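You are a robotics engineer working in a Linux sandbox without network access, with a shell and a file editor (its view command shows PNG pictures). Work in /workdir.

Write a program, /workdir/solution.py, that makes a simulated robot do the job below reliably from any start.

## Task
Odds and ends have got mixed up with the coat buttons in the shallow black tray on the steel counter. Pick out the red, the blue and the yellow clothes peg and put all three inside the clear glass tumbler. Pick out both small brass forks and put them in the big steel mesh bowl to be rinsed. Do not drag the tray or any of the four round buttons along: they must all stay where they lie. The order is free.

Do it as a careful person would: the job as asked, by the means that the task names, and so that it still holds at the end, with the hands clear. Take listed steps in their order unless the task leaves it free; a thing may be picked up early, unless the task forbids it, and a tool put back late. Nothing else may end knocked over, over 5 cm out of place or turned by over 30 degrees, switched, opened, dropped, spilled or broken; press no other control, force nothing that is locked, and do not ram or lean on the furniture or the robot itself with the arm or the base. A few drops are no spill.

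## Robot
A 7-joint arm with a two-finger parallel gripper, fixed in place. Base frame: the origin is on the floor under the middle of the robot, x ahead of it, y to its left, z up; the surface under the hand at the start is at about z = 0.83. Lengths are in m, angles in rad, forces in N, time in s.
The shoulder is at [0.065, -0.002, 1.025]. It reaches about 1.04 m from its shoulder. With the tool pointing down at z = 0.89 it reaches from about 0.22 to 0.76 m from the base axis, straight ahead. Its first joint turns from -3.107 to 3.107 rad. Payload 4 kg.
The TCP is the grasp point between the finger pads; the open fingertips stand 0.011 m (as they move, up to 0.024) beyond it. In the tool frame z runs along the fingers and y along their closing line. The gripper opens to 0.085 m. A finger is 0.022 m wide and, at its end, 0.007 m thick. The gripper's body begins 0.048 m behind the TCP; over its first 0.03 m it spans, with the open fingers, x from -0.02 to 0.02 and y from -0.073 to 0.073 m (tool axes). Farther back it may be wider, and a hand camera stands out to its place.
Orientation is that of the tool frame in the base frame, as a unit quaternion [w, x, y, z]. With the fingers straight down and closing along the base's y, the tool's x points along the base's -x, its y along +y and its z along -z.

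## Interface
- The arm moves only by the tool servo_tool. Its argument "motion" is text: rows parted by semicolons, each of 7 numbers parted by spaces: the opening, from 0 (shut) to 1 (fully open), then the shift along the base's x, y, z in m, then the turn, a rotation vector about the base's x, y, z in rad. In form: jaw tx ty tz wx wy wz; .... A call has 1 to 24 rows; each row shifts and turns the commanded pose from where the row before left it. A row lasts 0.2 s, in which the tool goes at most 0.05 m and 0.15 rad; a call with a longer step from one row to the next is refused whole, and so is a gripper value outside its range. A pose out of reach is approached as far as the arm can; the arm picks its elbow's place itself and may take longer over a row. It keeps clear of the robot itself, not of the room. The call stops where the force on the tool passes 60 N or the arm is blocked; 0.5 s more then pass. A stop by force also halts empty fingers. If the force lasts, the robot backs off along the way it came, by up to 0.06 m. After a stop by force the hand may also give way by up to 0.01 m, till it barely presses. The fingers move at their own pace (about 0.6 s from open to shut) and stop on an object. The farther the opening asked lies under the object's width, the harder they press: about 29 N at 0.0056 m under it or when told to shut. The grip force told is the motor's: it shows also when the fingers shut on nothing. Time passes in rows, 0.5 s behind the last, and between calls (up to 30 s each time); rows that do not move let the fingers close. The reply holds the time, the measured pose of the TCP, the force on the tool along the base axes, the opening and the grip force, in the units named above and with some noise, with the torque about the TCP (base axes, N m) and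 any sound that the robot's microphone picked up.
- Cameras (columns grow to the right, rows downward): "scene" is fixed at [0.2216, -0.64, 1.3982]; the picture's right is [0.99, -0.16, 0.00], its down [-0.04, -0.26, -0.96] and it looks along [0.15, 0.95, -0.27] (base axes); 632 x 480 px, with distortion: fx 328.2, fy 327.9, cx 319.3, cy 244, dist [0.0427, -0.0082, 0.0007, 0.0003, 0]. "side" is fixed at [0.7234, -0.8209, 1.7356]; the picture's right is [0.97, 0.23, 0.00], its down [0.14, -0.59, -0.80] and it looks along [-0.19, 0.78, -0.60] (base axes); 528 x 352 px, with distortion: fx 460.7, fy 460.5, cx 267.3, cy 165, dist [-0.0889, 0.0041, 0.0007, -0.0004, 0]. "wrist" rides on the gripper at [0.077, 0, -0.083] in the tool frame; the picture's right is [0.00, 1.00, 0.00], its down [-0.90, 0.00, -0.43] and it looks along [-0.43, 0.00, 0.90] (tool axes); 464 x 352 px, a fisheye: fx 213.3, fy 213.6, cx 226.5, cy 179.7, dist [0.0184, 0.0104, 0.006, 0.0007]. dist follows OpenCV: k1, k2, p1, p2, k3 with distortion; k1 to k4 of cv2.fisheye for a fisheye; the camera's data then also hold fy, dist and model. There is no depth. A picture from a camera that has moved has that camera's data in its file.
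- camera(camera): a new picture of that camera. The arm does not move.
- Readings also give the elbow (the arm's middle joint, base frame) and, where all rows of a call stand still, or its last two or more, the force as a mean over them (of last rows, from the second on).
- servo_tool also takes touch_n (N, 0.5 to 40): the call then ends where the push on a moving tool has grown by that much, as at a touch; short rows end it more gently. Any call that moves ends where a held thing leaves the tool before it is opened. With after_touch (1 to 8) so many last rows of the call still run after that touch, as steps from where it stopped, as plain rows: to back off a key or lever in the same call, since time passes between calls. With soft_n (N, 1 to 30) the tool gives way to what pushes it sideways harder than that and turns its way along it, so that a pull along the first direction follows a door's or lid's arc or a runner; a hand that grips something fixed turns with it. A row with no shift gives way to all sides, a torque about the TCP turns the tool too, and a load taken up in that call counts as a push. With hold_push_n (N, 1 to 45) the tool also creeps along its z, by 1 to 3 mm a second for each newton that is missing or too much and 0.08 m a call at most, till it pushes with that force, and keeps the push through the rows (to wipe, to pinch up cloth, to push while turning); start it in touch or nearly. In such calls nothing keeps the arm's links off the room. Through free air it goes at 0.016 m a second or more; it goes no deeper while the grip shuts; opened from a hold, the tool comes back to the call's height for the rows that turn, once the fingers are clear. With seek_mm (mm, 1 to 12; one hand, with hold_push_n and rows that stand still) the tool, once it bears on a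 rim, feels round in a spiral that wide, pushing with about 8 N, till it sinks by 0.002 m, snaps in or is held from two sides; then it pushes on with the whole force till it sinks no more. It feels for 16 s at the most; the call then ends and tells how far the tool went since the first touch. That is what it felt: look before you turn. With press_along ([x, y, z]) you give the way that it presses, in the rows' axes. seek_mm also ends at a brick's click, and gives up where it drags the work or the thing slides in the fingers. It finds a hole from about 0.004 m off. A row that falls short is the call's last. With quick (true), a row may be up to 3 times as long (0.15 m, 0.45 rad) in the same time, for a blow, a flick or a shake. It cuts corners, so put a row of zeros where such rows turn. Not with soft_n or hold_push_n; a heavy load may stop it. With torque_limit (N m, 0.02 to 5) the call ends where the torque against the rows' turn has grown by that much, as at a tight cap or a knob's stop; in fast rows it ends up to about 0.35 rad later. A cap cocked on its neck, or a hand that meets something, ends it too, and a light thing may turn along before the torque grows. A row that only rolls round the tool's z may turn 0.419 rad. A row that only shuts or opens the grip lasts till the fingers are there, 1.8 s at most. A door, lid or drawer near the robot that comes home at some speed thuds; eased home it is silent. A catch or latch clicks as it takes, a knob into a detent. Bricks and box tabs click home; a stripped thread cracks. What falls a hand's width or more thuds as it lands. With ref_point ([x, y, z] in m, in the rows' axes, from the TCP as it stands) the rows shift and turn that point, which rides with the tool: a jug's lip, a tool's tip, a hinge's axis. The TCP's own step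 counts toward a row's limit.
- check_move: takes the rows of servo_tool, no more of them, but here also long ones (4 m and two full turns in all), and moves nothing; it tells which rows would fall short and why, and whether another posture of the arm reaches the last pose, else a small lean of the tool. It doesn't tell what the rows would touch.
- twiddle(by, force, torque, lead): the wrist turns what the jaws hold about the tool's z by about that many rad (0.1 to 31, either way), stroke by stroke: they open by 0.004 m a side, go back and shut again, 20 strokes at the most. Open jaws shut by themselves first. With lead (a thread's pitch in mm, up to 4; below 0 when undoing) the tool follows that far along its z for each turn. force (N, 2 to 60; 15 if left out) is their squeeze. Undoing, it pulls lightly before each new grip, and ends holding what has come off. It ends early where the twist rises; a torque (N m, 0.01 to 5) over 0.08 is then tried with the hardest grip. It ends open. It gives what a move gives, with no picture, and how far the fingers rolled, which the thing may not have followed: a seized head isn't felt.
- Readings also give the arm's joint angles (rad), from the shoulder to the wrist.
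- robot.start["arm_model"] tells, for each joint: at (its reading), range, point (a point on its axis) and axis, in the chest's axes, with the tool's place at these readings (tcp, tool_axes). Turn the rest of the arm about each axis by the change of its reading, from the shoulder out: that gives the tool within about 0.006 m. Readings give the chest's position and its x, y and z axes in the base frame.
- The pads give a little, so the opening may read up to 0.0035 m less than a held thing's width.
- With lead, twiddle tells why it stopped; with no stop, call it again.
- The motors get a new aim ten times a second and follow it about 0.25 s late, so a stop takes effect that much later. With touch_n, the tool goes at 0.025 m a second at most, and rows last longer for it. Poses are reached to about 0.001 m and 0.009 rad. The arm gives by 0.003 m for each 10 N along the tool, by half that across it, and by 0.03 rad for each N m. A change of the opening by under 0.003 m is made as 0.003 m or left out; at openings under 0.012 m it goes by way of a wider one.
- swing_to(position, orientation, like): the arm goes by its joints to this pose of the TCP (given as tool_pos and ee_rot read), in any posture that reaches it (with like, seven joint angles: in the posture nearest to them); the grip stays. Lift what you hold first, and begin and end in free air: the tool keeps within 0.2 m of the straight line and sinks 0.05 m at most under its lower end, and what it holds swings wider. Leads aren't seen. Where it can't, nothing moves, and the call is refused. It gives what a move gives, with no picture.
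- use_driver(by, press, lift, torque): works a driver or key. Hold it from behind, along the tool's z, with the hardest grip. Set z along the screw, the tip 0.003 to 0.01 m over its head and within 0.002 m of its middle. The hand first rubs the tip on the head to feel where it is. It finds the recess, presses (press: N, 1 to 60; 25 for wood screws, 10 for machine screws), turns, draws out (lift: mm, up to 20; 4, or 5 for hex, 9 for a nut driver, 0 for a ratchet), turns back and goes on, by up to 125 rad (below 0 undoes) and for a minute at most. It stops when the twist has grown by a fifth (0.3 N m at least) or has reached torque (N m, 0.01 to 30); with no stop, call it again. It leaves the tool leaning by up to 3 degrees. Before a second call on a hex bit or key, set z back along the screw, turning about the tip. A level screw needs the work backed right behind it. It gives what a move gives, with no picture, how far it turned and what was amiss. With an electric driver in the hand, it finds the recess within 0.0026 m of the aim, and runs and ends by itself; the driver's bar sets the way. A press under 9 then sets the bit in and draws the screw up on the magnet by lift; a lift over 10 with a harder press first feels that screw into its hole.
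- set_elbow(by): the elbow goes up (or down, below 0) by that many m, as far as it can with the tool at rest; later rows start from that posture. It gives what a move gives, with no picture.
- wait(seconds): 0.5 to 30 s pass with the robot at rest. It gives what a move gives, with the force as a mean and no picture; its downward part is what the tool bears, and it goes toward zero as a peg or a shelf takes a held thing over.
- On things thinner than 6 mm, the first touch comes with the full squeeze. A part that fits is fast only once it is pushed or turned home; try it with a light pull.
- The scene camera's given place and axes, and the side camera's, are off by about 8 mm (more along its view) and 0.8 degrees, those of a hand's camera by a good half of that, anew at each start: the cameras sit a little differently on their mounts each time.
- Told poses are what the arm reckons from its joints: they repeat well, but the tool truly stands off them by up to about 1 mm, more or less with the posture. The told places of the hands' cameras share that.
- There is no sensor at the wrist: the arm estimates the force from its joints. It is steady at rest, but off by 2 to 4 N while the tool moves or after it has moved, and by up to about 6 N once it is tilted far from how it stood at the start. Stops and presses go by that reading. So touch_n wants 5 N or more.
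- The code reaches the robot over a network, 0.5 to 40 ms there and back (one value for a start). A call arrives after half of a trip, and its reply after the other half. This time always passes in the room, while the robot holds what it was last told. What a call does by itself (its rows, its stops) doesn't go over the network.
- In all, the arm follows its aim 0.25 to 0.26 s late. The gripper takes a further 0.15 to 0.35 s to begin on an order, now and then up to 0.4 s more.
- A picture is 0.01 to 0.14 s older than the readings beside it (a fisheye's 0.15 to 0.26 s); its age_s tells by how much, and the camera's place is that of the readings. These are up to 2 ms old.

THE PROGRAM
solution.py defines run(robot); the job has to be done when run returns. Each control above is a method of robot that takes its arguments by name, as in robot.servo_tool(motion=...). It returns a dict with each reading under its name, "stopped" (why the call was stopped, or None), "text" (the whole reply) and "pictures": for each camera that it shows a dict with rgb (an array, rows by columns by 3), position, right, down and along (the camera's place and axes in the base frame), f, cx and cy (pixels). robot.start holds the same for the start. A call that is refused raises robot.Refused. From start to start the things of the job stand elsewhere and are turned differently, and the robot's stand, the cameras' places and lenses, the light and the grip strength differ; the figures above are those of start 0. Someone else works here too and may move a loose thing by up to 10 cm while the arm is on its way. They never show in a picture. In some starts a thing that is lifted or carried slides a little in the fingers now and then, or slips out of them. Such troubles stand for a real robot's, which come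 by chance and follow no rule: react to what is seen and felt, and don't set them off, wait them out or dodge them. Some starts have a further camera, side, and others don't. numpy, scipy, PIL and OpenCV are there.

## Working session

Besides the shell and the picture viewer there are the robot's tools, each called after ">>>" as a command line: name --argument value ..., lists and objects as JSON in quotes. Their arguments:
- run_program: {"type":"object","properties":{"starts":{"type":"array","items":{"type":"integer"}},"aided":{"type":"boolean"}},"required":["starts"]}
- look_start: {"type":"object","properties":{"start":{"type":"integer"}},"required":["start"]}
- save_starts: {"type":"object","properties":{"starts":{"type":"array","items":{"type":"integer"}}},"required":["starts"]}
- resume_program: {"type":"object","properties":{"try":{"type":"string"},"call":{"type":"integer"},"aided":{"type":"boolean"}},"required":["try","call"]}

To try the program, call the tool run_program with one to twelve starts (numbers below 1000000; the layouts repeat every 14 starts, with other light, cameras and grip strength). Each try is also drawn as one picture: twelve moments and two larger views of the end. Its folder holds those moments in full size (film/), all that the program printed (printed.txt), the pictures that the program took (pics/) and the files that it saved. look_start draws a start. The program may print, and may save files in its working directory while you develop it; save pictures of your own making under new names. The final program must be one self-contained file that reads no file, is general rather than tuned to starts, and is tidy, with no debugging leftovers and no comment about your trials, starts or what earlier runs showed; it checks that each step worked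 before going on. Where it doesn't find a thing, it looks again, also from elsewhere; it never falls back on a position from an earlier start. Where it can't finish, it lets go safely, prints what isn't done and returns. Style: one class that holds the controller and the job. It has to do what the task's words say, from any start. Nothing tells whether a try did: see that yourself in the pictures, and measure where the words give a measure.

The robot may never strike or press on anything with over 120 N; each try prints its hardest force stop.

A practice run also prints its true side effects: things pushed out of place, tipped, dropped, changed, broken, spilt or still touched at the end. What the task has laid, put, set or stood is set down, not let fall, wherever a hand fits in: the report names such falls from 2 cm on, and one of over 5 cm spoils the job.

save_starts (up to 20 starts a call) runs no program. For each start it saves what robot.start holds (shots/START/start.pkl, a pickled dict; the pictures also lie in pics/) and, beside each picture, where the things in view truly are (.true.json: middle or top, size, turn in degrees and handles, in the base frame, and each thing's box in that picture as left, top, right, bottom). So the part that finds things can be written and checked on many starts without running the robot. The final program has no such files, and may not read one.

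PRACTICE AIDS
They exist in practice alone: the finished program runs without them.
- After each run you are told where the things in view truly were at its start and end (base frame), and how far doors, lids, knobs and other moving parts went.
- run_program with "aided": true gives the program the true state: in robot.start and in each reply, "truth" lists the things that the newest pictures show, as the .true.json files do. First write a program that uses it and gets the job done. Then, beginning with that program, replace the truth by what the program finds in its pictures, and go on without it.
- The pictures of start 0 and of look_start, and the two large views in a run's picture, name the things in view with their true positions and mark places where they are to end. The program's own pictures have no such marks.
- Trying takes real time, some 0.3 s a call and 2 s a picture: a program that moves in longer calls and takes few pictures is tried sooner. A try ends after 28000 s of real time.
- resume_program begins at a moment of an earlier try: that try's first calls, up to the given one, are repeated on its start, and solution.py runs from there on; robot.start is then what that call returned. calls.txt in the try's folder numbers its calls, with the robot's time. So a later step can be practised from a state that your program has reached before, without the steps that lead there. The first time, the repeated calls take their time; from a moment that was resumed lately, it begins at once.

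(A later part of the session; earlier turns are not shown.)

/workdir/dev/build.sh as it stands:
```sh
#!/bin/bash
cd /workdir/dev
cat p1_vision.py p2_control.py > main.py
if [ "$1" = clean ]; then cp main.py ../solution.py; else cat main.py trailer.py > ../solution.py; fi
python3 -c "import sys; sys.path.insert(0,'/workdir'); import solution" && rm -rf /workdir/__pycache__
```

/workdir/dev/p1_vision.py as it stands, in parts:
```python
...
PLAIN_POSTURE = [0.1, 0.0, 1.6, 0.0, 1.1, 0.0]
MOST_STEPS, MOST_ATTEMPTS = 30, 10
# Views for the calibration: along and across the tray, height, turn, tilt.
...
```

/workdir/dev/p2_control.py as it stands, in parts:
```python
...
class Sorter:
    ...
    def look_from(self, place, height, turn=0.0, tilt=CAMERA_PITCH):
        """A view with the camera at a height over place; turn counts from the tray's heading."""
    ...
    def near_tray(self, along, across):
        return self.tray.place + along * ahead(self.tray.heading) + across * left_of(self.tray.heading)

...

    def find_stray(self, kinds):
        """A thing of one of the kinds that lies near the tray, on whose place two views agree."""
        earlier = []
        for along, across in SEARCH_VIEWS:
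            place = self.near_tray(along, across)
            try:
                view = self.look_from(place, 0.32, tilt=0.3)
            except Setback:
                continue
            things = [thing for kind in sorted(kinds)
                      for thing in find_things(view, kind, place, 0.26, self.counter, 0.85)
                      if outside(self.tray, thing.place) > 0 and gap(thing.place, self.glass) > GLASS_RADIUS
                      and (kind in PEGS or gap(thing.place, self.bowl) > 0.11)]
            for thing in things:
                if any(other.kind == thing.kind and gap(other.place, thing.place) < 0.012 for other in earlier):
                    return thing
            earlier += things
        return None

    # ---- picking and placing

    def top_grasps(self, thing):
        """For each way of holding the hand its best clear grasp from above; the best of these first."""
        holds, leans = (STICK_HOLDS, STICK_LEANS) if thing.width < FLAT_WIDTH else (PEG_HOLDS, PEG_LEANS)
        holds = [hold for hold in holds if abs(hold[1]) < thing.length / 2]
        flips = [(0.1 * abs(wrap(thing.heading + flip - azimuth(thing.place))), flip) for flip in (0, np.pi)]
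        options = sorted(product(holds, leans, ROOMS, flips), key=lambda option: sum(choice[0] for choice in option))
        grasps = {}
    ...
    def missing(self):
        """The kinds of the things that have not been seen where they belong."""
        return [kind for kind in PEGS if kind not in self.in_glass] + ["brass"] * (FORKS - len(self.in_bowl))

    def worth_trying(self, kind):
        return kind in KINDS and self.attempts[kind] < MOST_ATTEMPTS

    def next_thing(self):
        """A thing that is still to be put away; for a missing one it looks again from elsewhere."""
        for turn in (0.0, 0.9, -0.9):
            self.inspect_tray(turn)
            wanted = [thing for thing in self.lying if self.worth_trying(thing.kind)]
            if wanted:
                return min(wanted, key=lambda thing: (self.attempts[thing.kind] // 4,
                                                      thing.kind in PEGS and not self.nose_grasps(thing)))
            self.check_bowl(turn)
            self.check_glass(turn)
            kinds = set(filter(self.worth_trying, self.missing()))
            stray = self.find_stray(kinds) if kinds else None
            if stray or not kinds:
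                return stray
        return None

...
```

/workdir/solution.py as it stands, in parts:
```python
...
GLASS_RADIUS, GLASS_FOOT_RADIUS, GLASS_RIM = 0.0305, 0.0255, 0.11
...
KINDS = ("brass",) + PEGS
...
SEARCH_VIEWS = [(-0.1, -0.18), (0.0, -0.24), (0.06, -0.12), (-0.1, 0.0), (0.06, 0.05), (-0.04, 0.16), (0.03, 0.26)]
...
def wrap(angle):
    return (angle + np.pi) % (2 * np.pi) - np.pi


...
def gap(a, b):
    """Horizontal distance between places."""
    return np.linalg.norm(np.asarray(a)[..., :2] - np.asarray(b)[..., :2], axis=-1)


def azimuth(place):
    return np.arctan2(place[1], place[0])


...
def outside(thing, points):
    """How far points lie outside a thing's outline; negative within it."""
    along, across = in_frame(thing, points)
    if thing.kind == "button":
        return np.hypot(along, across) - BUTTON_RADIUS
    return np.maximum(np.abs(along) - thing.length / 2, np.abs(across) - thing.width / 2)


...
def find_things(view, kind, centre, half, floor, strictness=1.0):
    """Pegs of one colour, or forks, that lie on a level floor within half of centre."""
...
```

>>> resume_program --try "023_start8" --call 72 --aided true

```text
start 8: the program ran to its end; ended at 469 s after 223 calls; force stops 0; side effects: none; picture: runs/025_start8/film.png
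truly, at the start (base frame, m): red clothes peg middle [0.404, -0.345, 0.839], turned -90.0 degrees; glass tumbler middle [0.345, -0.635, 0.885], turned 89.0 degrees; blue clothes peg middle [0.41, -0.441, 0.839], turned 0.0 degrees; yellow clothes peg middle [0.57, -0.346, 0.839], turned 0.0 degrees; brass fruit fork middle [0.575, -0.425, 0.836], turned -60.0 degrees; mesh rinsing bowl middle [0.465, -0.1, 0.893], turned -90.0 degrees; brass fruit fork middle [0.49, -0.385, 0.836], turned -90.0 degrees; grey coat button middle [0.375, -0.39, 0.837], turned -90.0 degrees; white coat button middle [0.455, -0.335, 0.837], turned -90.0 degrees; brown coat button middle [0.525, -0.435, 0.837], turned -90.0 degrees; green coat button middle [0.61, -0.385, 0.837], turned -90.0 degrees
truly, at the end (base frame, m): red clothes peg middle [0.358, -0.624, 0.871], turned 157.0 degrees; glass tumbler middle [0.345, -0.635, 0.885], turned 89.0 degrees; blue clothes peg middle [0.38, -0.608, 0.836], turned -37.0 degrees; yellow clothes peg middle [0.535, -0.527, 0.833], turned -17.0 degrees; brass fruit fork middle [0.44, -0.105, 0.837], turned -89.0 degrees; mesh rinsing bowl middle [0.465, -0.1, 0.893], turned -90.0 degrees; brass fruit fork middle [0.491, -0.096, 0.837], turned -90.0 degrees; grey coat button middle [0.375, -0.39, 0.837], turned -90.0 degrees; white coat button middle [0.455, -0.335, 0.837], turned -90.0 degrees; brown coat button middle [0.525, -0.435, 0.837], turned -90.0 degrees; green coat button middle [0.61, -0.385, 0.837], turned -90.0 degrees; red clothes peg one arm middle [0.354, -0.635, 0.873], turned to -0.0 degrees (shut 0.0, open 24.0); blue clothes peg one arm middle [0.386, -0.597, 0.835], turned to -0.0 degrees (shut 0.0, open 24.0); pink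 scouring wad middle [0.368, -0.796, 0.858]; dish soap block middle [0.49, -0.74, 0.848], turned -90.0 degrees; yellow clothes peg one arm middle [0.533, -0.526, 0.845], turned to -0.0 degrees (shut 0.0, open 24.0)
truly, parts that move: red clothes peg one arm turns from 0 (shut) to 24 (open) degrees: -0 at the start, -0 to -0 on the way, -0 at the end; yellow clothes peg one arm turns from 0 (shut) to 24 (open) degrees: -0 at the start, -0 to -0 on the way, -0 at the end; blue clothes peg one arm turns from 0 (shut) to 24 (open) degrees: -0 at the start, -0 to -0 on the way, -0 at the end
Setback: there is no clear way within reach
Setback: there is no clear way within reach
Setback: there is no clear way within reach
Setback: there is no clear way within reach
Setback: there is no clear way within reach
Setback: there is no clear way within reach
Not done: the blue peg is not in the tumbler
Not done: the yellow peg is not in the tumbler
```

```bash
cd /workdir && tac runs/025_start8/debug.txt | grep -m1 -B22 "> glass_peg  yellow" | tac | cut -c1-170 | head -24
```

```text
> glass_peg  yellow([0.5374 -0.5225 0.8351] -14 L77 W21)
  > pick  yellow([0.5374 -0.5225 0.8351] -14 L77 W21) top_grasps
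    > hover_over  yellow([0.5374 -0.5225 0.8351] -14 L77 W21) top_grasps
      > approach  () 0.0500
      ! approach: Setback('there is no clear way within reach')
    ! hover_over: Setback('there is no clear way within reach')
  ! pick: Setback('there is no clear way within reach')
! glass_peg: Setback('there is no clear way within reach')
> let_go 
  > release 
    #214 servo1 t455.2 [0.4502, -0.5998, 1.0474] F[-1.6, -0.5, 1.9] w0.0283 g0 q[-1.2, 0.9, -0.4, 0.5, 0.2, 1.5, 0.5] 
> inspect_tray  0.0000
  > approach  (P([0.4265 -0.3843 1.0419] 0 25) ..18)
    #216 servo13 t459.2 [0.4259, -0.3855, 1.0415] F[-2.0, -0.4, 1.1] w0.0853 g0 q[-1.5, 0.5, -0.7, 1.5, -0.0, 1.0, 0.9] 
  < P([0.4265 -0.3843 1.0419] 0 25)
  #217 look
  fit_tray  -> (tray([0.4905 -0.3840 0.8296] 0 L320 W240), 0.6331)
  find_things view217 brass -> ()
  find_things view217 blue -> (blue([0.3848 -0.6028 0.8391] -32 L69 W23))
  find_things view217 yellow -> (yellow([0.5395 -0.5305 0.8391] -22 L75 W15))
  find_things view217 red -> ()
> inspect_bowl  [0.4647 -0.0985 0.8296] 0.0000
  > approach  (P([0.4161 -0.0925 1.0376] -7 17) ..18)
```

```bash
cd /workdir/dev && python3 - <<'E'
c=open('p2_control.py').read()
a=c.index("    def find_stray"); b=c.index("    # ---- picking and placing")
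c=c[:a]+'''    def strays_near(self, place, kinds):
        """Things of the kinds that a view from above place shows on the counter."""
        try:
            view = self.look_from(place, 0.31, wrap(azimuth(place) - self.tray.heading), 0.3)
        except Setback:
            return []
        things = [thing for kind in kinds for thing in find_things(view, kind, place, 0.26, self.counter, 0.85)]
        return [thing for thing in things if outside(self.tray, thing.place) > 0
                and gap(thing.place, self.glass) > GLASS_RADIUS and gap(thing.place, self.bowl) > 0.11]

    def find_stray(self, kinds):
        """A thing of one of the kinds that lies near the tray, on whose place several views agree."""
        earlier = []
        for along, across in SEARCH_VIEWS:
            things = self.strays_near(self.near_tray(along, across), kinds)
            for thing, other in product(things, earlier):
                if other.kind == thing.kind and gap(other.place, thing.place) < 0.015:
                    return min(self.strays_near(thing.place, [thing.kind]), default=thing,
                               key=lambda stray: gap(stray.place, thing.place))
            earlier += things
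        return None

'''+c[b:]
c=c.replace("kinds = set(filter(self.worth_trying, self.missing()))","kinds = [kind for kind in KINDS if kind in self.missing() and self.worth_trying(kind)]")
open('p2_control.py','w').write(c)
E
./build.sh; sed -i 's/MOST_ATTEMPTS = 30, 10/MOST_ATTEMPTS = 30, 3/' ../solution.py
```

```text
(no output)
```

>>> resume_program --try "023_start8" --call 72 --aided true

```text
start 8: the program ran to its end; ended at 509 s after 249 calls; force stops 0; side effects: none; picture: runs/026_start8/film.png
truly, at the start (base frame, m): red clothes peg middle [0.404, -0.345, 0.839], turned -90.0 degrees; glass tumbler middle [0.345, -0.635, 0.885], turned 89.0 degrees; blue clothes peg middle [0.41, -0.441, 0.839], turned 0.0 degrees; yellow clothes peg middle [0.57, -0.346, 0.839], turned 0.0 degrees; brass fruit fork middle [0.575, -0.425, 0.836], turned -60.0 degrees; mesh rinsing bowl middle [0.465, -0.1, 0.893], turned -90.0 degrees; brass fruit fork middle [0.49, -0.385, 0.836], turned -90.0 degrees; grey coat button middle [0.375, -0.39, 0.837], turned -90.0 degrees; white coat button middle [0.455, -0.335, 0.837], turned -90.0 degrees; brown coat button middle [0.525, -0.435, 0.837], turned -90.0 degrees; green coat button middle [0.61, -0.385, 0.837], turned -90.0 degrees
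truly, at the end (base frame, m): red clothes peg middle [0.354, -0.627, 0.871], turned -102.0 degrees; glass tumbler middle [0.345, -0.635, 0.885], turned 89.0 degrees; blue clothes peg middle [0.38, -0.608, 0.836], turned -37.0 degrees; yellow clothes peg middle [0.433, -0.444, 0.837], turned 0.0 degrees; brass fruit fork middle [0.44, -0.104, 0.837], turned -89.0 degrees; mesh rinsing bowl middle [0.465, -0.1, 0.893], turned -90.0 degrees; brass fruit fork middle [0.489, -0.097, 0.837], turned -90.0 degrees; grey coat button middle [0.375, -0.39, 0.837], turned -90.0 degrees; white coat button middle [0.455, -0.335, 0.837], turned -90.0 degrees; brown coat button middle [0.525, -0.435, 0.837], turned -90.0 degrees; green coat button middle [0.61, -0.385, 0.837], turned -90.0 degrees; red clothes peg one arm middle [0.345, -0.636, 0.872], turned to -0.0 degrees (shut 0.0, open 24.0); blue clothes peg one arm middle [0.386, -0.597, 0.835], turned to -0.0 degrees (shut 0.0, open 24.0); yellow clothes peg one arm middle [0.43, -0.444, 0.849], turned to -0.0 degrees (shut 0.0, open 24.0); pink scouring wad middle [0.368, -0.796, 0.858]; dish soap block middle [0.49, -0.74, 0.848], turned -90.0 degrees
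truly, parts that move: red clothes peg one arm turns from 0 (shut) to 24 (open) degrees: -0 at the start, -0 to -0 on the way, -0 at the end; yellow clothes peg one arm turns from 0 (shut) to 24 (open) degrees: -0 at the start, -0 to -0 on the way, -0 at the end; blue clothes peg one arm turns from 0 (shut) to 24 (open) degrees: -0 at the start, -0 to -0 on the way, -0 at the end
Setback: there is no clear way within reach
Setback: there is no clear way within reach
Setback: there is no clear way within reach
Not done: the blue peg is not in the tumbler
Not done: the yellow peg is not in the tumbler
```

```bash
cd /workdir && sed -n '/> find_stray/,$p' runs/026_start8/debug.txt | grep -E "> (pick|set_down|enter)|G\(|T (blue|yell)|^! |approach  \(\)|check \(" | sed 's/^ *//; s/ clothes peg//' | cut -c1-140 | head -40
```

```text
> pick  blue([0.3848 -0.6018 0.8356] -37 L71 W24) top_grasps
> approach  () 0.0500
! glass_peg: Setback('there is no clear way within reach')
> pick  blue([0.3852 -0.6020 0.8356] -36 L71 W24) top_grasps
> approach  () 0.0500
! glass_peg: Setback('there is no clear way within reach')
> pick  blue([0.3851 -0.6021 0.8356] -37 L71 W24) top_grasps
> approach  () 0.0500
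! glass_peg: Setback('there is no clear way within reach')
> pick  yellow([0.5361 -0.5266 0.8356] -17 L73 W12) top_grasps
#188 check (row 6: joint 4 at its end (1 is at the shoulder); short by 0.006 m an
#189 check (row 9: joint 4 at its end (1 is at the shoulder); short by 0.004 m an
#190 check (row 12: joint 4 at its end (1 is at the shoulder); short by 0.006 m a
< (yellow([0.5326 -0.5260 0.8356] -17 L77 W11), G(P([0.5581 -0.5337 0.8574] -17 20) roll0 o20))
> set_down  P([0.4573 -0.4445 0.8619] 0 20)
T yellow [0.434, -0.445, 0.837] yaw 0.0 tilt 90
> pick  yellow([0.4354 -0.4424 0.8396] -178 L73 W11) top_grasps
< (yellow([0.4329 -0.4440 0.8396] 0 L77 W13), G(P([0.4329 -0.4440 0.8591] 0 0) roll0 o20))
> set_down  P([0.4314 -0.4446 0.8596] 0 0)
T yellow [0.433, -0.445, 0.837] yaw 0.0 tilt 90
> pick  yellow([0.4334 -0.4427 0.8396] -178 L73 W12) top_grasps
< (yellow([0.4314 -0.4445 0.8396] -0 L75 W13), G(P([0.4314 -0.4445 0.8591] -0 0) roll0 o20))
> set_down  P([0.4313 -0.4444 0.8596] 0 0)
T yellow [0.433, -0.444, 0.837] yaw 0.0 tilt 90
```

```bash
cd /workdir/dev && cat build.sh && wc -l p1_vision.py p2_control.py && cat p1_vision.py
```

```text
#!/bin/bash
cd /workdir/dev
cat p1_vision.py p2_control.py > main.py
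if [ "$1" = clean ]; then cp main.py ../solution.py; else cat main.py trailer.py > ../solution.py; fi
python3 -c "import sys; sys.path.insert(0,'/workdir'); import solution" && rm -rf /workdir/__pycache__
  567 p1_vision.py
  573 p2_control.py
 1140 total
"""Sort the clothes pegs into the glass tumbler and the brass forks into the mesh bowl.

The tray is found in the fixed cameras' pictures; everything else is measured with the
hand camera, whose mount is calibrated on the coat buttons. A peg is longer than the
tumbler is wide, so it is taken by its nose with the hand tilted and let in upright.
"""
from collections import Counter, namedtuple
from contextlib import suppress
from functools import cache
from itertools import product

import cv2
import numpy as np
from scipy.optimize import least_squares
from scipy.spatial.transform import Rotation

UP = np.array([0.0, 0.0, 1.0])

# Sizes of the things, in m. Heights count from the counter.
COUNTER_Z = 0.83
TRAY_HALF = np.array([0.16, 0.12])
TRAY_FLOOR, TRAY_RIM, TRAY_WALL = 0.004, 0.025, 0.01
BOWL_RADIUS, BOWL_FLOOR, BOWL_RIM = 0.152, 0.005, 0.126
BOWL_WALL = [(0.075, BOWL_FLOOR), (0.135, 0.08), (0.14, BOWL_RIM + 0.004)]
GLASS_RADIUS, GLASS_FOOT_RADIUS, GLASS_RIM = 0.0305, 0.0255, 0.11
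PEG_LENGTH, PEG_TAILS, PEG_THICK = 0.072, 0.026, 0.011
# A peg that looks narrower than this stands on one arm.
FLAT_WIDTH = 0.02
FORK_THICK = 0.004
BUTTON_RADIUS, BUTTON_THICK, BUTTON_SEEN = 0.015, 0.006, 0.005
THICKNESS = {"red": PEG_THICK, "blue": PEG_THICK, "yellow": PEG_THICK, "brass": FORK_THICK, "button": BUTTON_THICK}
# Heights allowed for the unmeasured things around the work, and behind the tray.
CLUTTER, SHELVES = 0.16, 0.7

# Colours: lowest and highest hue in degrees, least saturation, least chroma.
COLOURS = {
    "red": (-16, 12, 0.36, 0.10),
    "blue": (200, 228, 0.33, 0.11),
    "yellow": (45, 64, 0.42, 0.12),
    "brass": (28, 46, 0.22, 0.08),
    "green": (105, 160, 0.22, 0.07),
}
PEGS = ("blue", "yellow", "red")
KINDS = ("brass",) + PEGS
FORKS = 2

# The hand, in tool axes.
FINGER_TIP = 0.024
PAD_HALF, FINGER_THICK = 0.011, 0.0075
FULL_OPENING = 0.085
CAMERA_PLACE = np.array([0.077, 0.0, -0.083])
CAMERA_PITCH = np.radians(25)

# How the hand works.
HEADROOM, HOVER, HIGHEST = 0.02, 0.05, 0.42
TOUCH = 7.0
BERTH = 0.002
# Choices for a grasp from above, each with its cost first. A stick is a fork, or a peg that stands on one arm.
# Holds: the place along the thing, and its width there.
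STICK_HOLDS = [(20 * abs(place), place, PEG_THICK) for place in np.linspace(-0.05, 0.05, 11)]
PEG_HOLDS = [(0, -0.018, 0.017), (0.2, -0.027, 0.014), (1, -0.034, 0.011), (1, -0.012, 0.019),
             (4, -0.003, 0.021), (5, 0.007, 0.023)]
# Leans of the hand: along the thing and across it.
STICK_LEANS = [(0, 0, 0), (2, -0.35, 0), (2, 0.35, 0)]
PEG_LEANS = [(0, 0, 0), (2, -0.35, 0), (3, -0.6, 0), (3.5, 0, 0.2), (3.5, 0, -0.2)]
# Rooms: the play between the open fingers, and the berth given to other things.
ROOMS = [(0, 0.009, 0.005), (1, 0.009, BERTH), (2, 0.005, 0.001), (10, 0.004, -0.002)]
NOSE_OPENING, BITE = 0.028, 0.014
NOSE_TILTS = np.radians([50, 42, 34])
UPRIGHT = np.radians(84)
DROP_TURNS = np.radians([135, -135, 120, -120, 150, -150, 105, -105, 90, -90, 165, -165, 70, -70, 45, -45])
PLAIN_POSTURE = [0.1, 0.0, 1.6, 0.0, 1.1, 0.0]
MOST_STEPS, MOST_ATTEMPTS = 30, 10
# Views for the calibration: along and across the tray, height, turn, tilt.
TRAY_VIEWS = [(-0.04, 0.0, 0.33, 0.0, 0.44), (0.02, -0.05, 0.26, -1.2, 0.1),
              (-0.09, -0.02, 0.25, 0.35, 0.78), (0.0, 0.06, 0.29, 1.05, 0.17)]
# Places to look from for a thing that has fallen: along and across the tray.
SEARCH_VIEWS = [(-0.1, -0.18), (0.0, -0.24), (0.06, -0.12), (-0.1, 0.0), (0.06, 0.05), (-0.04, 0.16), (0.03, 0.26)]

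# A pose of the tool: pointing down with its camera side to the heading, then turned
# by the level rotation vector lean.
Pose = namedtuple("Pose", "place heading lean")
# A small thing lying about. For a peg the heading runs from the nose to the tails.
Thing = namedtuple("Thing", "kind place heading length width")
# A way to take a thing: the tool's pose and the opening to come with.
Grasp = namedtuple("Grasp", "pose opening")


class Setback(Exception):
    """A step did not work; the job looks afresh and tries again."""


# ---------------------------------------------------------------- geometry

def wrap(angle):
    return (angle + np.pi) % (2 * np.pi) - np.pi


def ahead(heading):
    return np.array([np.cos(heading), np.sin(heading), 0.0])


def left_of(heading):
    return ahead(heading + np.pi / 2)


def at_height(places, z):
    flat = np.asarray(places, float)[..., :2]
    return np.concatenate([flat, np.full_like(flat[..., :1], z)], -1)


def gap(a, b):
    """Horizontal distance between places."""
    return np.linalg.norm(np.asarray(a)[..., :2] - np.asarray(b)[..., :2], axis=-1)


def azimuth(place):
    return np.arctan2(place[1], place[0])


def in_frame(thing, points):
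    """Coordinates of points along a thing and across it, from its middle."""
    return (points - thing.place) @ ahead(thing.heading), (points - thing.place) @ left_of(thing.heading)


def outside(thing, points):
    """How far points lie outside a thing's outline; negative within it."""
    along, across = in_frame(thing, points)
    if thing.kind == "button":
        return np.hypot(along, across) - BUTTON_RADIUS
    return np.maximum(np.abs(along) - thing.length / 2, np.abs(across) - thing.width / 2)


def spin(vector):
    return cv2.Rodrigues(np.asarray(vector, float))[0]


def spin_vector(matrix):
    return Rotation.from_matrix(matrix).as_rotvec()


def axes_of(pose):
    return spin(pose.lean) @ np.column_stack([ahead(pose.heading), -left_of(pose.heading), -UP])


def pose_with(point, place, heading, tilt):
    """The pose that has a point of the hand at place, its fingers tilted towards the heading."""
    pose = Pose(place, heading, -tilt * left_of(heading))
    return pose._replace(place=place - axes_of(pose) @ point)


def pinch_at(place, heading, tilt):
    """The pose that has the lowest edge of the shut fingertips at place."""
    return pose_with([-PAD_HALF * np.sign(tilt), 0, FINGER_TIP], place, heading, tilt)


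def rolled(pose, place, roll, opening):
    """The pose leant sideways about place, and lifted so that its lower finger stays above that."""
    turn = spin(roll * ahead(pose.heading))
    lift = (opening / 2 + FINGER_THICK) * abs(np.sin(roll))
    return Pose(place + turn @ (pose.place - place) + lift * UP, pose.heading, pose.lean + roll * ahead(pose.heading))


def carried(pose, before, after):
    """The pose that goes along with a thing through a small shift and turn."""
    turn = wrap(2 * (after.heading - before.heading)) / 2
    swing = spin(turn * UP)
    return Pose(after.place + swing @ (pose.place - before.place), pose.heading + turn, swing @ pose.lean)


def raised(pose, by):
    return pose._replace(place=pose.place + by * UP)


def line(start, end, stride=0.03):
    """The poses of a straight move, one for each row."""
    turn = np.hypot(end.heading - start.heading, np.linalg.norm(end.lean - start.lean))
    count = int(max(np.linalg.norm(end.place - start.place) / stride, turn / 0.11)) + 1
    return [Pose(*(a + (b - a) * share for a, b in zip(start, end))) for share in np.arange(1, count + 1) / count]


def ends_of(thing):
    """The two ends of a thing; of a peg the nose comes first."""
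    return thing.place + np.outer([-0.5, 0.5], ahead(thing.heading)) * thing.length


def floor_under(thing):
    return thing.place[2] - THICKNESS[thing.kind] / 2


def square_grid(centre, half, step):
    """Points of a level grid, as rows by columns by 3; columns run along x."""
    ticks = np.arange(-round(half / step), round(half / step) + 1) * step
    x, y = np.meshgrid(ticks, ticks)
    return np.stack([x, y, np.zeros_like(x)], -1) + centre


def finger_reach(opening):
    """How far the fingertips stand beyond the TCP; they swing back as they open."""
    link = 0.057
    return FINGER_TIP - link + np.sqrt(link ** 2 - (opening / 2 - 0.005) ** 2)


def hand_blocks(opening):
    """The hand as blocks in tool axes, each given by its eight corners."""
    def block(x, front_y, front_z, back_y, back_z):
        return np.array([[(a, b, z) for a in x for b in y]
                         for y, z in ((front_y, front_z), (back_y, back_z))])

    half, tip = opening / 2, finger_reach(opening)
    pad, backing, knuckle = (half, half + FINGER_THICK), (half, half + 0.0135), 0.064 + 0.11 * opening
    finger = [block((-PAD_HALF, PAD_HALF), pad, tip, pad, tip - 0.039),
              block((-0.008, 0.008), backing, tip - 0.008, backing, tip - 0.044),
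              block((-0.02, 0.02), (half, half + 0.033), tip - 0.041, (0.005, knuckle), -0.07)]
    body = [block((-0.02, 0.02), (-knuckle, knuckle), -0.07, (-0.04, 0.04), -0.108),
            block((-0.055, -0.02), (-0.02, 0.02), -0.087, (-0.02, 0.02), -0.124),
            block((0.04, 0.1), (-0.016, 0.016), -0.086, (-0.016, 0.016), -0.125),
            block((0.03, 0.083), (-0.048, 0.048), -0.146, (-0.048, 0.048), -0.173),
            block((-0.037, 0.037), (-0.037, 0.037), -0.108, (-0.046, 0.046), -0.33)]
    return finger + [b * [1, -1, 1] for b in finger] + body


@cache
def hand_points(opening):
    """Points that fill the hand's blocks, in tool axes."""
    def fill(a, b, count):
        return np.concatenate([a + (b - a) * k for k in np.linspace(0, 1, count)])

    points = []
    for block in hand_blocks(opening):
        edges = fill(block[:1], block[1:], 8)
        points.append(fill(fill(edges[:, 0], edges[:, 1], 3), fill(edges[:, 2], edges[:, 3], 3), 4))
    return np.concatenate(points)


# ---------------------------------------------------------------- pictures

def develop(picture):
    """A picture with its colour cast taken out, and what is needed to measure in it."""
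    rgb = picture["rgb"].astype(np.float32) / 255
    pixels = rgb[(rgb.max(-1) < 0.92) & (rgb.min(-1) > 0.2)]
    gain = np.ones(3, np.float32)
    for spread in (0.3, 0.2, 0.12):
        greys = pixels[np.ptp(pixels * gain, axis=1) < spread * pixels.max(1)]
        if len(greys) > 500:
            gain = 1 / np.median(greys / greys.mean(1, keepdims=True), axis=0)
    view = dict(picture, rgb=rgb * gain, seen=np.ones(rgb.shape[:2], np.uint8),
                position=np.array(picture["position"], float),
                axes=np.column_stack([picture["right"], picture["down"], picture["along"]]))
    if view.get("model") == "fisheye":
        rows, columns = np.indices(rgb.shape[:2])
        view["seen"][np.hypot(columns - view["cx"], rows - view["cy"]) > 1.07 * view["f"]] = 0
    return view


def remounted(view, mount):
    """The view with its camera shifted and turned by mount, in the camera's own axes."""
    return dict(view, position=view["position"] + view["axes"] @ mount[:3],
                axes=view["axes"] @ spin(mount[3:]))


def project(view, points):
    """Pixels of points in the base frame; those behind the camera land far outside."""
    x, y, z = np.moveaxis((points - view["position"]) @ view["axes"], -1, 0)
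    k = view.get("dist", np.zeros(5))
    if view.get("model") == "fisheye":
        radius = np.hypot(x, y) + 1e-9
        angle = np.minimum(np.arctan2(radius, z), 1.7)
        scale = angle * np.polyval([k[3], k[2], k[1], k[0], 1], angle ** 2) / radius
        u, v = x * scale, y * scale
    else:
        depth = np.maximum(z, 0.5 * np.hypot(x, y) + 1e-6)
        x, y = x / depth, y / depth
        r2 = x * x + y * y
        scale = np.polyval([k[4], k[1], k[0], 1], r2)
        u = x * scale + 2 * k[2] * x * y + k[3] * (r2 + 2 * x * x)
        v = y * scale + 2 * k[3] * x * y + k[2] * (r2 + 2 * y * y)
    return np.stack([view["f"] * u + view["cx"], view.get("fy", view["f"]) * v + view["cy"]], -1)


def sample(image, pixels):
    """Image values at pixels, which come as rows by columns by 2."""
    return cv2.remap(image, pixels.astype(np.float32), None, cv2.INTER_LINEAR)


def rectify(view, points):
    """Colours at a grid of points, and which of the points the view shows."""
    pixels = project(view, points)
    return sample(view["rgb"], pixels), sample(view["seen"], pixels) > 0


def coloured(rgb, colour, strictness=1.0, slack=0):
    """Mask of the pixels that have one of COLOURS, give or take slack degrees of hue."""
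    low, high, saturation, chroma = COLOURS[colour]
    h, s, v = np.moveaxis(cv2.cvtColor(rgb, cv2.COLOR_RGB2HSV), -1, 0)
    in_range = (h - low + slack) % 360 < high - low + 2 * slack
    return in_range & (s > saturation * strictness) & (s * v > chroma * strictness)


def disc(radius):
    return cv2.getStructuringElement(cv2.MORPH_ELLIPSE, (2 * radius + 1,) * 2)


def blobs(mask, join, least):
    """Masks of the patches in mask with at least so many pixels, bridging small gaps."""
    count, labels = cv2.connectedComponents(cv2.dilate(mask.astype(np.uint8), disc(join)))
    sizes = np.bincount(labels[mask], minlength=count)
    return [mask & (labels == label) for label in range(1, count) if sizes[label] >= least]


def peaks(score, apart, count):
    """Indices of the highest local maxima of a score map, best first."""
    tops = np.argwhere(score >= cv2.dilate(score, disc(apart)))
    return [tuple(top) for top in tops[np.argsort(-score[tuple(tops.T)])[:count]]]


def climb(score, start, step, least):
    """Pattern search for the maximum of score, which takes an array of candidates."""
    best, step = np.array(start, float), np.array(step, float)
    moves = np.stack(np.meshgrid(*[np.arange(-2, 3)] * len(best)), -1).reshape(-1, len(best))
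    while True:
        candidates = best + moves * step
        values = score(candidates)
        best = candidates[np.argmax(values)]
        if step[0] <= least:
            return best, values.max()
        step = step / 2


# ---------------------------------------------------------------- the tray and what lies about

def tray_candidates(views, counter):
    """Places of dark patches of the tray's size with its colours inside, best first."""
    step = 0.005
    points = square_grid(np.array([0.1, 0.0, counter + TRAY_FLOOR]), 0.95, step)
    radius = gap(square_grid(np.zeros(3), 0.24, step), np.zeros(3))
    inner, ring = radius < TRAY_HALF[1], np.abs(radius - TRAY_HALF[0] - 0.04) < 0.02
    score = np.zeros(points.shape[:2], np.float32)
    for view in views:
        rgb, seen = rectify(view, points)
        dark = (seen & (rgb.max(-1) < 0.38)).astype(np.float32)
        on_dark = seen & (cv2.blur(dark, (15, 15)) > 0.45)
        colours = sum(cv2.dilate((coloured(rgb, colour, 0.8) & on_dark).astype(np.uint8), disc(22))
                      for colour in COLOURS)
        fill, border = (cv2.filter2D(image, -1, (mask / mask.sum()).astype(np.float32))
                        for image, mask in ((dark, inner), (seen - dark, ring)))
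        score += (fill * border * (colours + 1) / (len(COLOURS) + 1)) ** 2
    return [points[top] for top in peaks(score, 30, 3) if score[top] > 0.02]


def fit_tray(views, centre, counter):
    """The tray near centre, by its rim in views from above, and how well that rim shows."""
    along = np.linspace(-0.85, 0.85, 16)[:, None]
    sides = [(normal * TRAY_HALF + along * normal[::-1] * TRAY_HALF, np.tile(normal, (len(along), 1)))
             for normal in np.array([(1, 0), (0, 1), (-1, 0), (0, -1)])]
    rim, normals = (np.concatenate(part) @ [1, 1j] for part in zip(*sides))
    images = [np.dstack([np.log(cv2.GaussianBlur(view["rgb"].max(-1), (0, 0), 1.0) + 0.03), view["seen"]])
              for view in views]

    def contrast(candidates, reach):
        middles, turns = (candidates[:, :2] @ [1, 1j])[:, None], np.exp(1j * candidates[:, 2:])
        flat = middles + np.stack([rim + reach * normals, rim - reach * normals])[:, None] * turns
        points = np.stack([flat.real, flat.imag, np.full(flat.shape, counter + TRAY_RIM)], -1)
        steps = []
        for view, image in zip(views, images):
            outer, inner = (sample(image, pixels) for pixels in project(view, points))
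            steps.append(np.tanh(outer[..., 0] - inner[..., 0]) * outer[..., 1] * inner[..., 1])
        return np.mean(steps, axis=(0, 2))

    places = square_grid(centre, 0.12, 0.012).reshape(-1, 3)
    rough = np.concatenate([at_height(places, heading) for heading in np.radians(np.arange(0, 180, 6))])
    fits = []
    for best in rough[np.argsort(-contrast(rough, 0.012))[:6]]:
        for reach in (0.008, 0.003):
            best, quality = climb(lambda poses: contrast(poses, reach), best, [0.003, 0.003, 0.02], 0.001)
        fits.append((best, quality))
    best, quality = max(fits, key=lambda fit: fit[1])
    inwards = best[2] if ahead(best[2])[:2] @ best[:2] > 0 else best[2] + np.pi
    return Thing("tray", at_height(best, counter), wrap(inwards), *(2 * TRAY_HALF)), quality


def find_buttons(view, tray, counter):
    """The round light things that lie free on the dark tray."""
    step = 0.001
    points = square_grid(at_height(tray.place, counter + TRAY_FLOOR + BUTTON_SEEN), 0.2, step)
    rgb, seen = rectify(view, points)
    value = cv2.GaussianBlur(rgb.max(-1), (0, 0), 1.0)
    raised = cv2.morphologyEx(value, cv2.MORPH_TOPHAT, disc(22))
    solid = cv2.morphologyEx(cv2.morphologyEx(raised, cv2.MORPH_CLOSE, disc(3)), cv2.MORPH_OPEN, disc(10))
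    found = []
    for core in blobs(solid > 0.08, 0, 300):
        middle = points[core].mean(0)
        for _ in range(3):
            distance = gap(points, middle)
            near, around = distance < BUTTON_RADIUS + 0.005, np.abs(distance - BUTTON_RADIUS - 0.006) < 0.001
            ground, top = np.median(value[around]), np.median(value[distance < 0.012])
            weight = np.clip((value[near] - ground) / max(top - ground, 0.01) * 4 - 1, 0, 1)
            weight[distance[near] < 0.01] = 1
            middle = weight @ points[near] / weight.sum()
        radius = step * np.sqrt(weight.sum() / np.pi)
        if (top > ground + 0.08 and abs(radius - BUTTON_RADIUS - 0.001) < 0.0025 and seen[near].all()
                and np.percentile(value[around], 97) < (top + ground) / 2 and outside(tray, middle) < -0.01):
            found.append(Thing("button", middle - (BUTTON_SEEN - BUTTON_THICK / 2) * UP, 0.0, 2 * radius, 2 * radius))
    return found


def calibrate(views, tray, counter):
    """Mount error of the hand camera and height of the counter, from views of the buttons."""
    marks, sightings = [], []
    for number, view in enumerate(views):
        for button in find_buttons(view, tray, counter):
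            button = at_height(button.place, counter + TRAY_FLOOR + BUTTON_SEEN)
            if not any(gap(button, mark) < 0.025 for mark in marks):
                marks.append(button)
            sightings.append((number, int(np.argmin(gap(marks, button))), project(view, button)))
    if len(sightings) < 2 * len(marks) + 2:
        raise Setback("too few of the buttons were seen")
    spreads = np.array([0.005] * 3 + [0.008] * 3 + [0.002] + [0.0004] * 3 * len(views))

    def misfit(x):
        mount, rise, arm_errors, places = np.split(x, [6, 7, len(spreads)])
        places = at_height(places.reshape(-1, 2), counter + rise[0] + TRAY_FLOOR + BUTTON_SEEN)
        errors = [project(remounted(views[number], mount), places[mark] + arm_errors.reshape(-1, 3)[number]) - pixel
                  for number, mark, pixel in sightings]
        return np.concatenate([np.ravel(errors) / 0.35, x[:len(spreads)] / spreads])

    start = np.concatenate([0 * spreads, np.array(marks)[:, :2].ravel()])
    fit = least_squares(misfit, start, loss="soft_l1", f_scale=1.5, x_scale=0.01)
    return fit.x[:6], counter + fit.x[6]


def outline_of(kind, points):
    """A thing's middle, heading, length and width from the points that it covers."""
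    middle = points.mean(0)
    axis = np.linalg.eigh(np.cov((points - middle)[:, :2].T))[1][:, 1]
    heading = np.arctan2(axis[1], axis[0])
    along, across = (points - middle) @ ahead(heading), (points - middle) @ left_of(heading)
    first, last = np.percentile(along, [0.3, 99.7])
    ends = across[along < 0.7 * first + 0.3 * last], across[along > 0.3 * first + 0.7 * last]
    place = middle + ahead(heading) * (first + last) / 2
    if ends[0].std() > ends[1].std():
        heading = wrap(heading + np.pi)
    return Thing(kind, place, heading, last - first, np.ptp(np.percentile(across, [1, 99])))


def strips(points, width, least):
    """Splits points into straight strips, for thin things that touch or cross."""
    found = []
    while len(points) >= least:
        best = np.zeros(len(points), bool)
        for heading in np.radians(np.arange(0, 180, 2)):
            across = points @ left_of(heading)
            ordered = np.sort(across)
            start = ordered[np.argmax(np.searchsorted(ordered, ordered + width) - np.arange(len(ordered)))]
            inside = (across >= start) & (across <= start + width)
            if inside.sum() > best.sum():
                best = inside
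        if best.sum() < least:
            break
        found.append(points[best])
        points = points[~best]
    return found


def find_things(view, kind, centre, half, floor, strictness=1.0):
    """Pegs of one colour, or forks, that lie on a level floor within half of centre."""
    points = square_grid(at_height(centre, floor + THICKNESS[kind] / 2), half, 0.001)
    rgb, seen = rectify(view, points)
    found = []
    for blob in blobs(coloured(rgb, kind, strictness) & seen, 2, 300):
        if blob.sum() > 3500:
            continue
        if kind == "brass":
            whole = outline_of(kind, points[blob])
            parts = [points[blob]] if whole.width < 0.018 else strips(points[blob], 0.012, 450)
            things = [outline_of(kind, part) for part in parts]
            found += [thing for thing in things if 0.095 < thing.length < 0.175]
        else:
            thing = outline_of(kind, points[blob])
            if 0.055 < thing.length < 0.095 and 0.008 < thing.width < 0.045:
                found.append(thing)
    return found


def seen_length(view, kind, nose, way, across, slack):
    """How far along way from nose the view shows both arms of a peg."""
    lengths, widths = np.arange(0.03, 0.11, 0.0005), np.linspace(-0.02, 0.02, 80)
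    points = nose + lengths[:, None, None] * way + widths[:, None] * across
    mask = coloured(rectify(view, points)[0], kind, 0.6, slack)
    both = mask[:, widths < 0].any(1) & mask[:, widths > 0].any(1)
    return lengths[np.argmax(np.cumsum(both - 0.5))]


# ---------------------------------------------------------------- the tumbler and the bowl

def edge_field(view):
    """Per pixel the doubled direction of the local edge, of length 1 where it stands out of the grain."""
    grey = cv2.GaussianBlur(np.sqrt(view["rgb"].mean(-1) + 0.02), (0, 0), 0.7)
    dx, dy = cv2.Scharr(grey, -1, 1, 0), cv2.Scharr(grey, -1, 0, 1)
    xx, xy, yy = (cv2.GaussianBlur(term, (0, 0), 1.3) for term in (dx * dx, dx * dy, dy * dy))
    seen = cv2.erode(view["seen"], disc(3))
    grain = np.percentile((xx + yy)[seen > 0], 30)
    return np.dstack([xx - yy, 2 * xy]) * (seen / (xx + yy + 0.5 * grain))[..., None].astype(np.float32)


def line_support(view, field, points, tangents):
    """For each row of points, how well edges in the picture run along the tangents there."""
    pixels = project(view, points)
    run = (project(view, points + 1e-4 * tangents) - pixels) @ [1, 1j]
    expected = -(run / (np.abs(run) + 1e-12)) ** 2
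    edge = sample(field, pixels) @ [1, 1j]
    agreement = (edge * expected.conj()).real / (np.abs(edge) + 1e-6)
    return (np.abs(edge) * (np.maximum(agreement, 0) ** 24 - 0.08)).mean(1)


def ring_support(view, field, centres, radius, z, count):
    angles = np.linspace(0, 2 * np.pi, count, endpoint=False)
    spokes = np.array([ahead(angle) for angle in angles])
    return line_support(view, field, np.c_[centres[:, :2], np.full(len(centres), z)][:, None] + radius * spokes,
                        np.cross(UP, spokes))


def glass_support(view, field, centres, counter):
    """How well the outline of a tumbler standing at each of the centres shows in the view."""
    rim = ring_support(view, field, centres, GLASS_RADIUS, counter + GLASS_RIM, 56)
    foot = ring_support(view, field, centres, GLASS_FOOT_RADIUS, counter + 0.003, 24)
    feet = np.c_[centres[:, :2], np.full(len(centres), counter)]
    towards = (view["position"] - feet)[:, :2] @ [1, 1j]
    flare = (GLASS_RADIUS - GLASS_FOOT_RADIUS) / GLASS_RIM
    graze = (GLASS_FOOT_RADIUS + flare * (view["position"][2] - counter)) / (np.abs(towards) + 1e-6)
    heights = np.linspace(0.01, GLASS_RIM - 0.01, 16)[:, None]
    sides = 0
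    for sign in (1, -1):
        angle = np.angle(towards) + sign * np.arccos(np.minimum(graze, 1))
        spoke = np.c_[np.cos(angle), np.sin(angle), np.zeros(len(angle))][:, None]
        wall = UP + flare * spoke
        sides = sides + line_support(view, field, feet[:, None] + GLASS_FOOT_RADIUS * spoke + heights * wall, wall) / 2
    share = 0.3 * np.clip(2 * (1 - graze), 0, 1)
    return (1 - share) * (0.6 * rim + 0.4 * foot) + share * sides


def bowl_support(view, field, centres, counter):
    return ring_support(view, field, centres, BOWL_RADIUS, counter + BOWL_RIM, 90)


def find_round(views, support, places, counter, count=1, allowed=True):
    """The best of a grid of places by their support in the views, refined: (place, score)."""
    fields = [edge_field(view) for view in views]

    def score(centres):
        return np.concatenate([
            np.mean([support(view, field, part, counter) for view, field in zip(views, fields)], axis=0)
            for part in np.array_split(centres, len(centres) // 5000 + 1)])

    scores = np.full(places.shape[:2], -1, np.float32)
    allowed = np.broadcast_to(allowed, scores.shape)
    scores[allowed] = score(places[allowed])
    fits = [climb(score, places[top][:2], [0.002] * 2, 0.0005) for top in peaks(scores, 6, count + 3)]
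    return [(at_height(place, counter), value) for place, value in sorted(fits, key=lambda fit: -fit[1])[:count]]


def pegs_within(view, glass):
    """For each peg that a view from above shows in the tumbler, the points it covers, from the axis."""
    points = square_grid(glass + 0.06 * UP, 0.025, 0.001)
    rgb, seen = rectify(view, points)
    masks = {kind: coloured(rgb, kind, 0.8) & seen & (gap(points, glass) < 0.023) for kind in PEGS}
    return {kind: points[mask] - glass for kind, mask in masks.items() if mask.sum() > 40}
```

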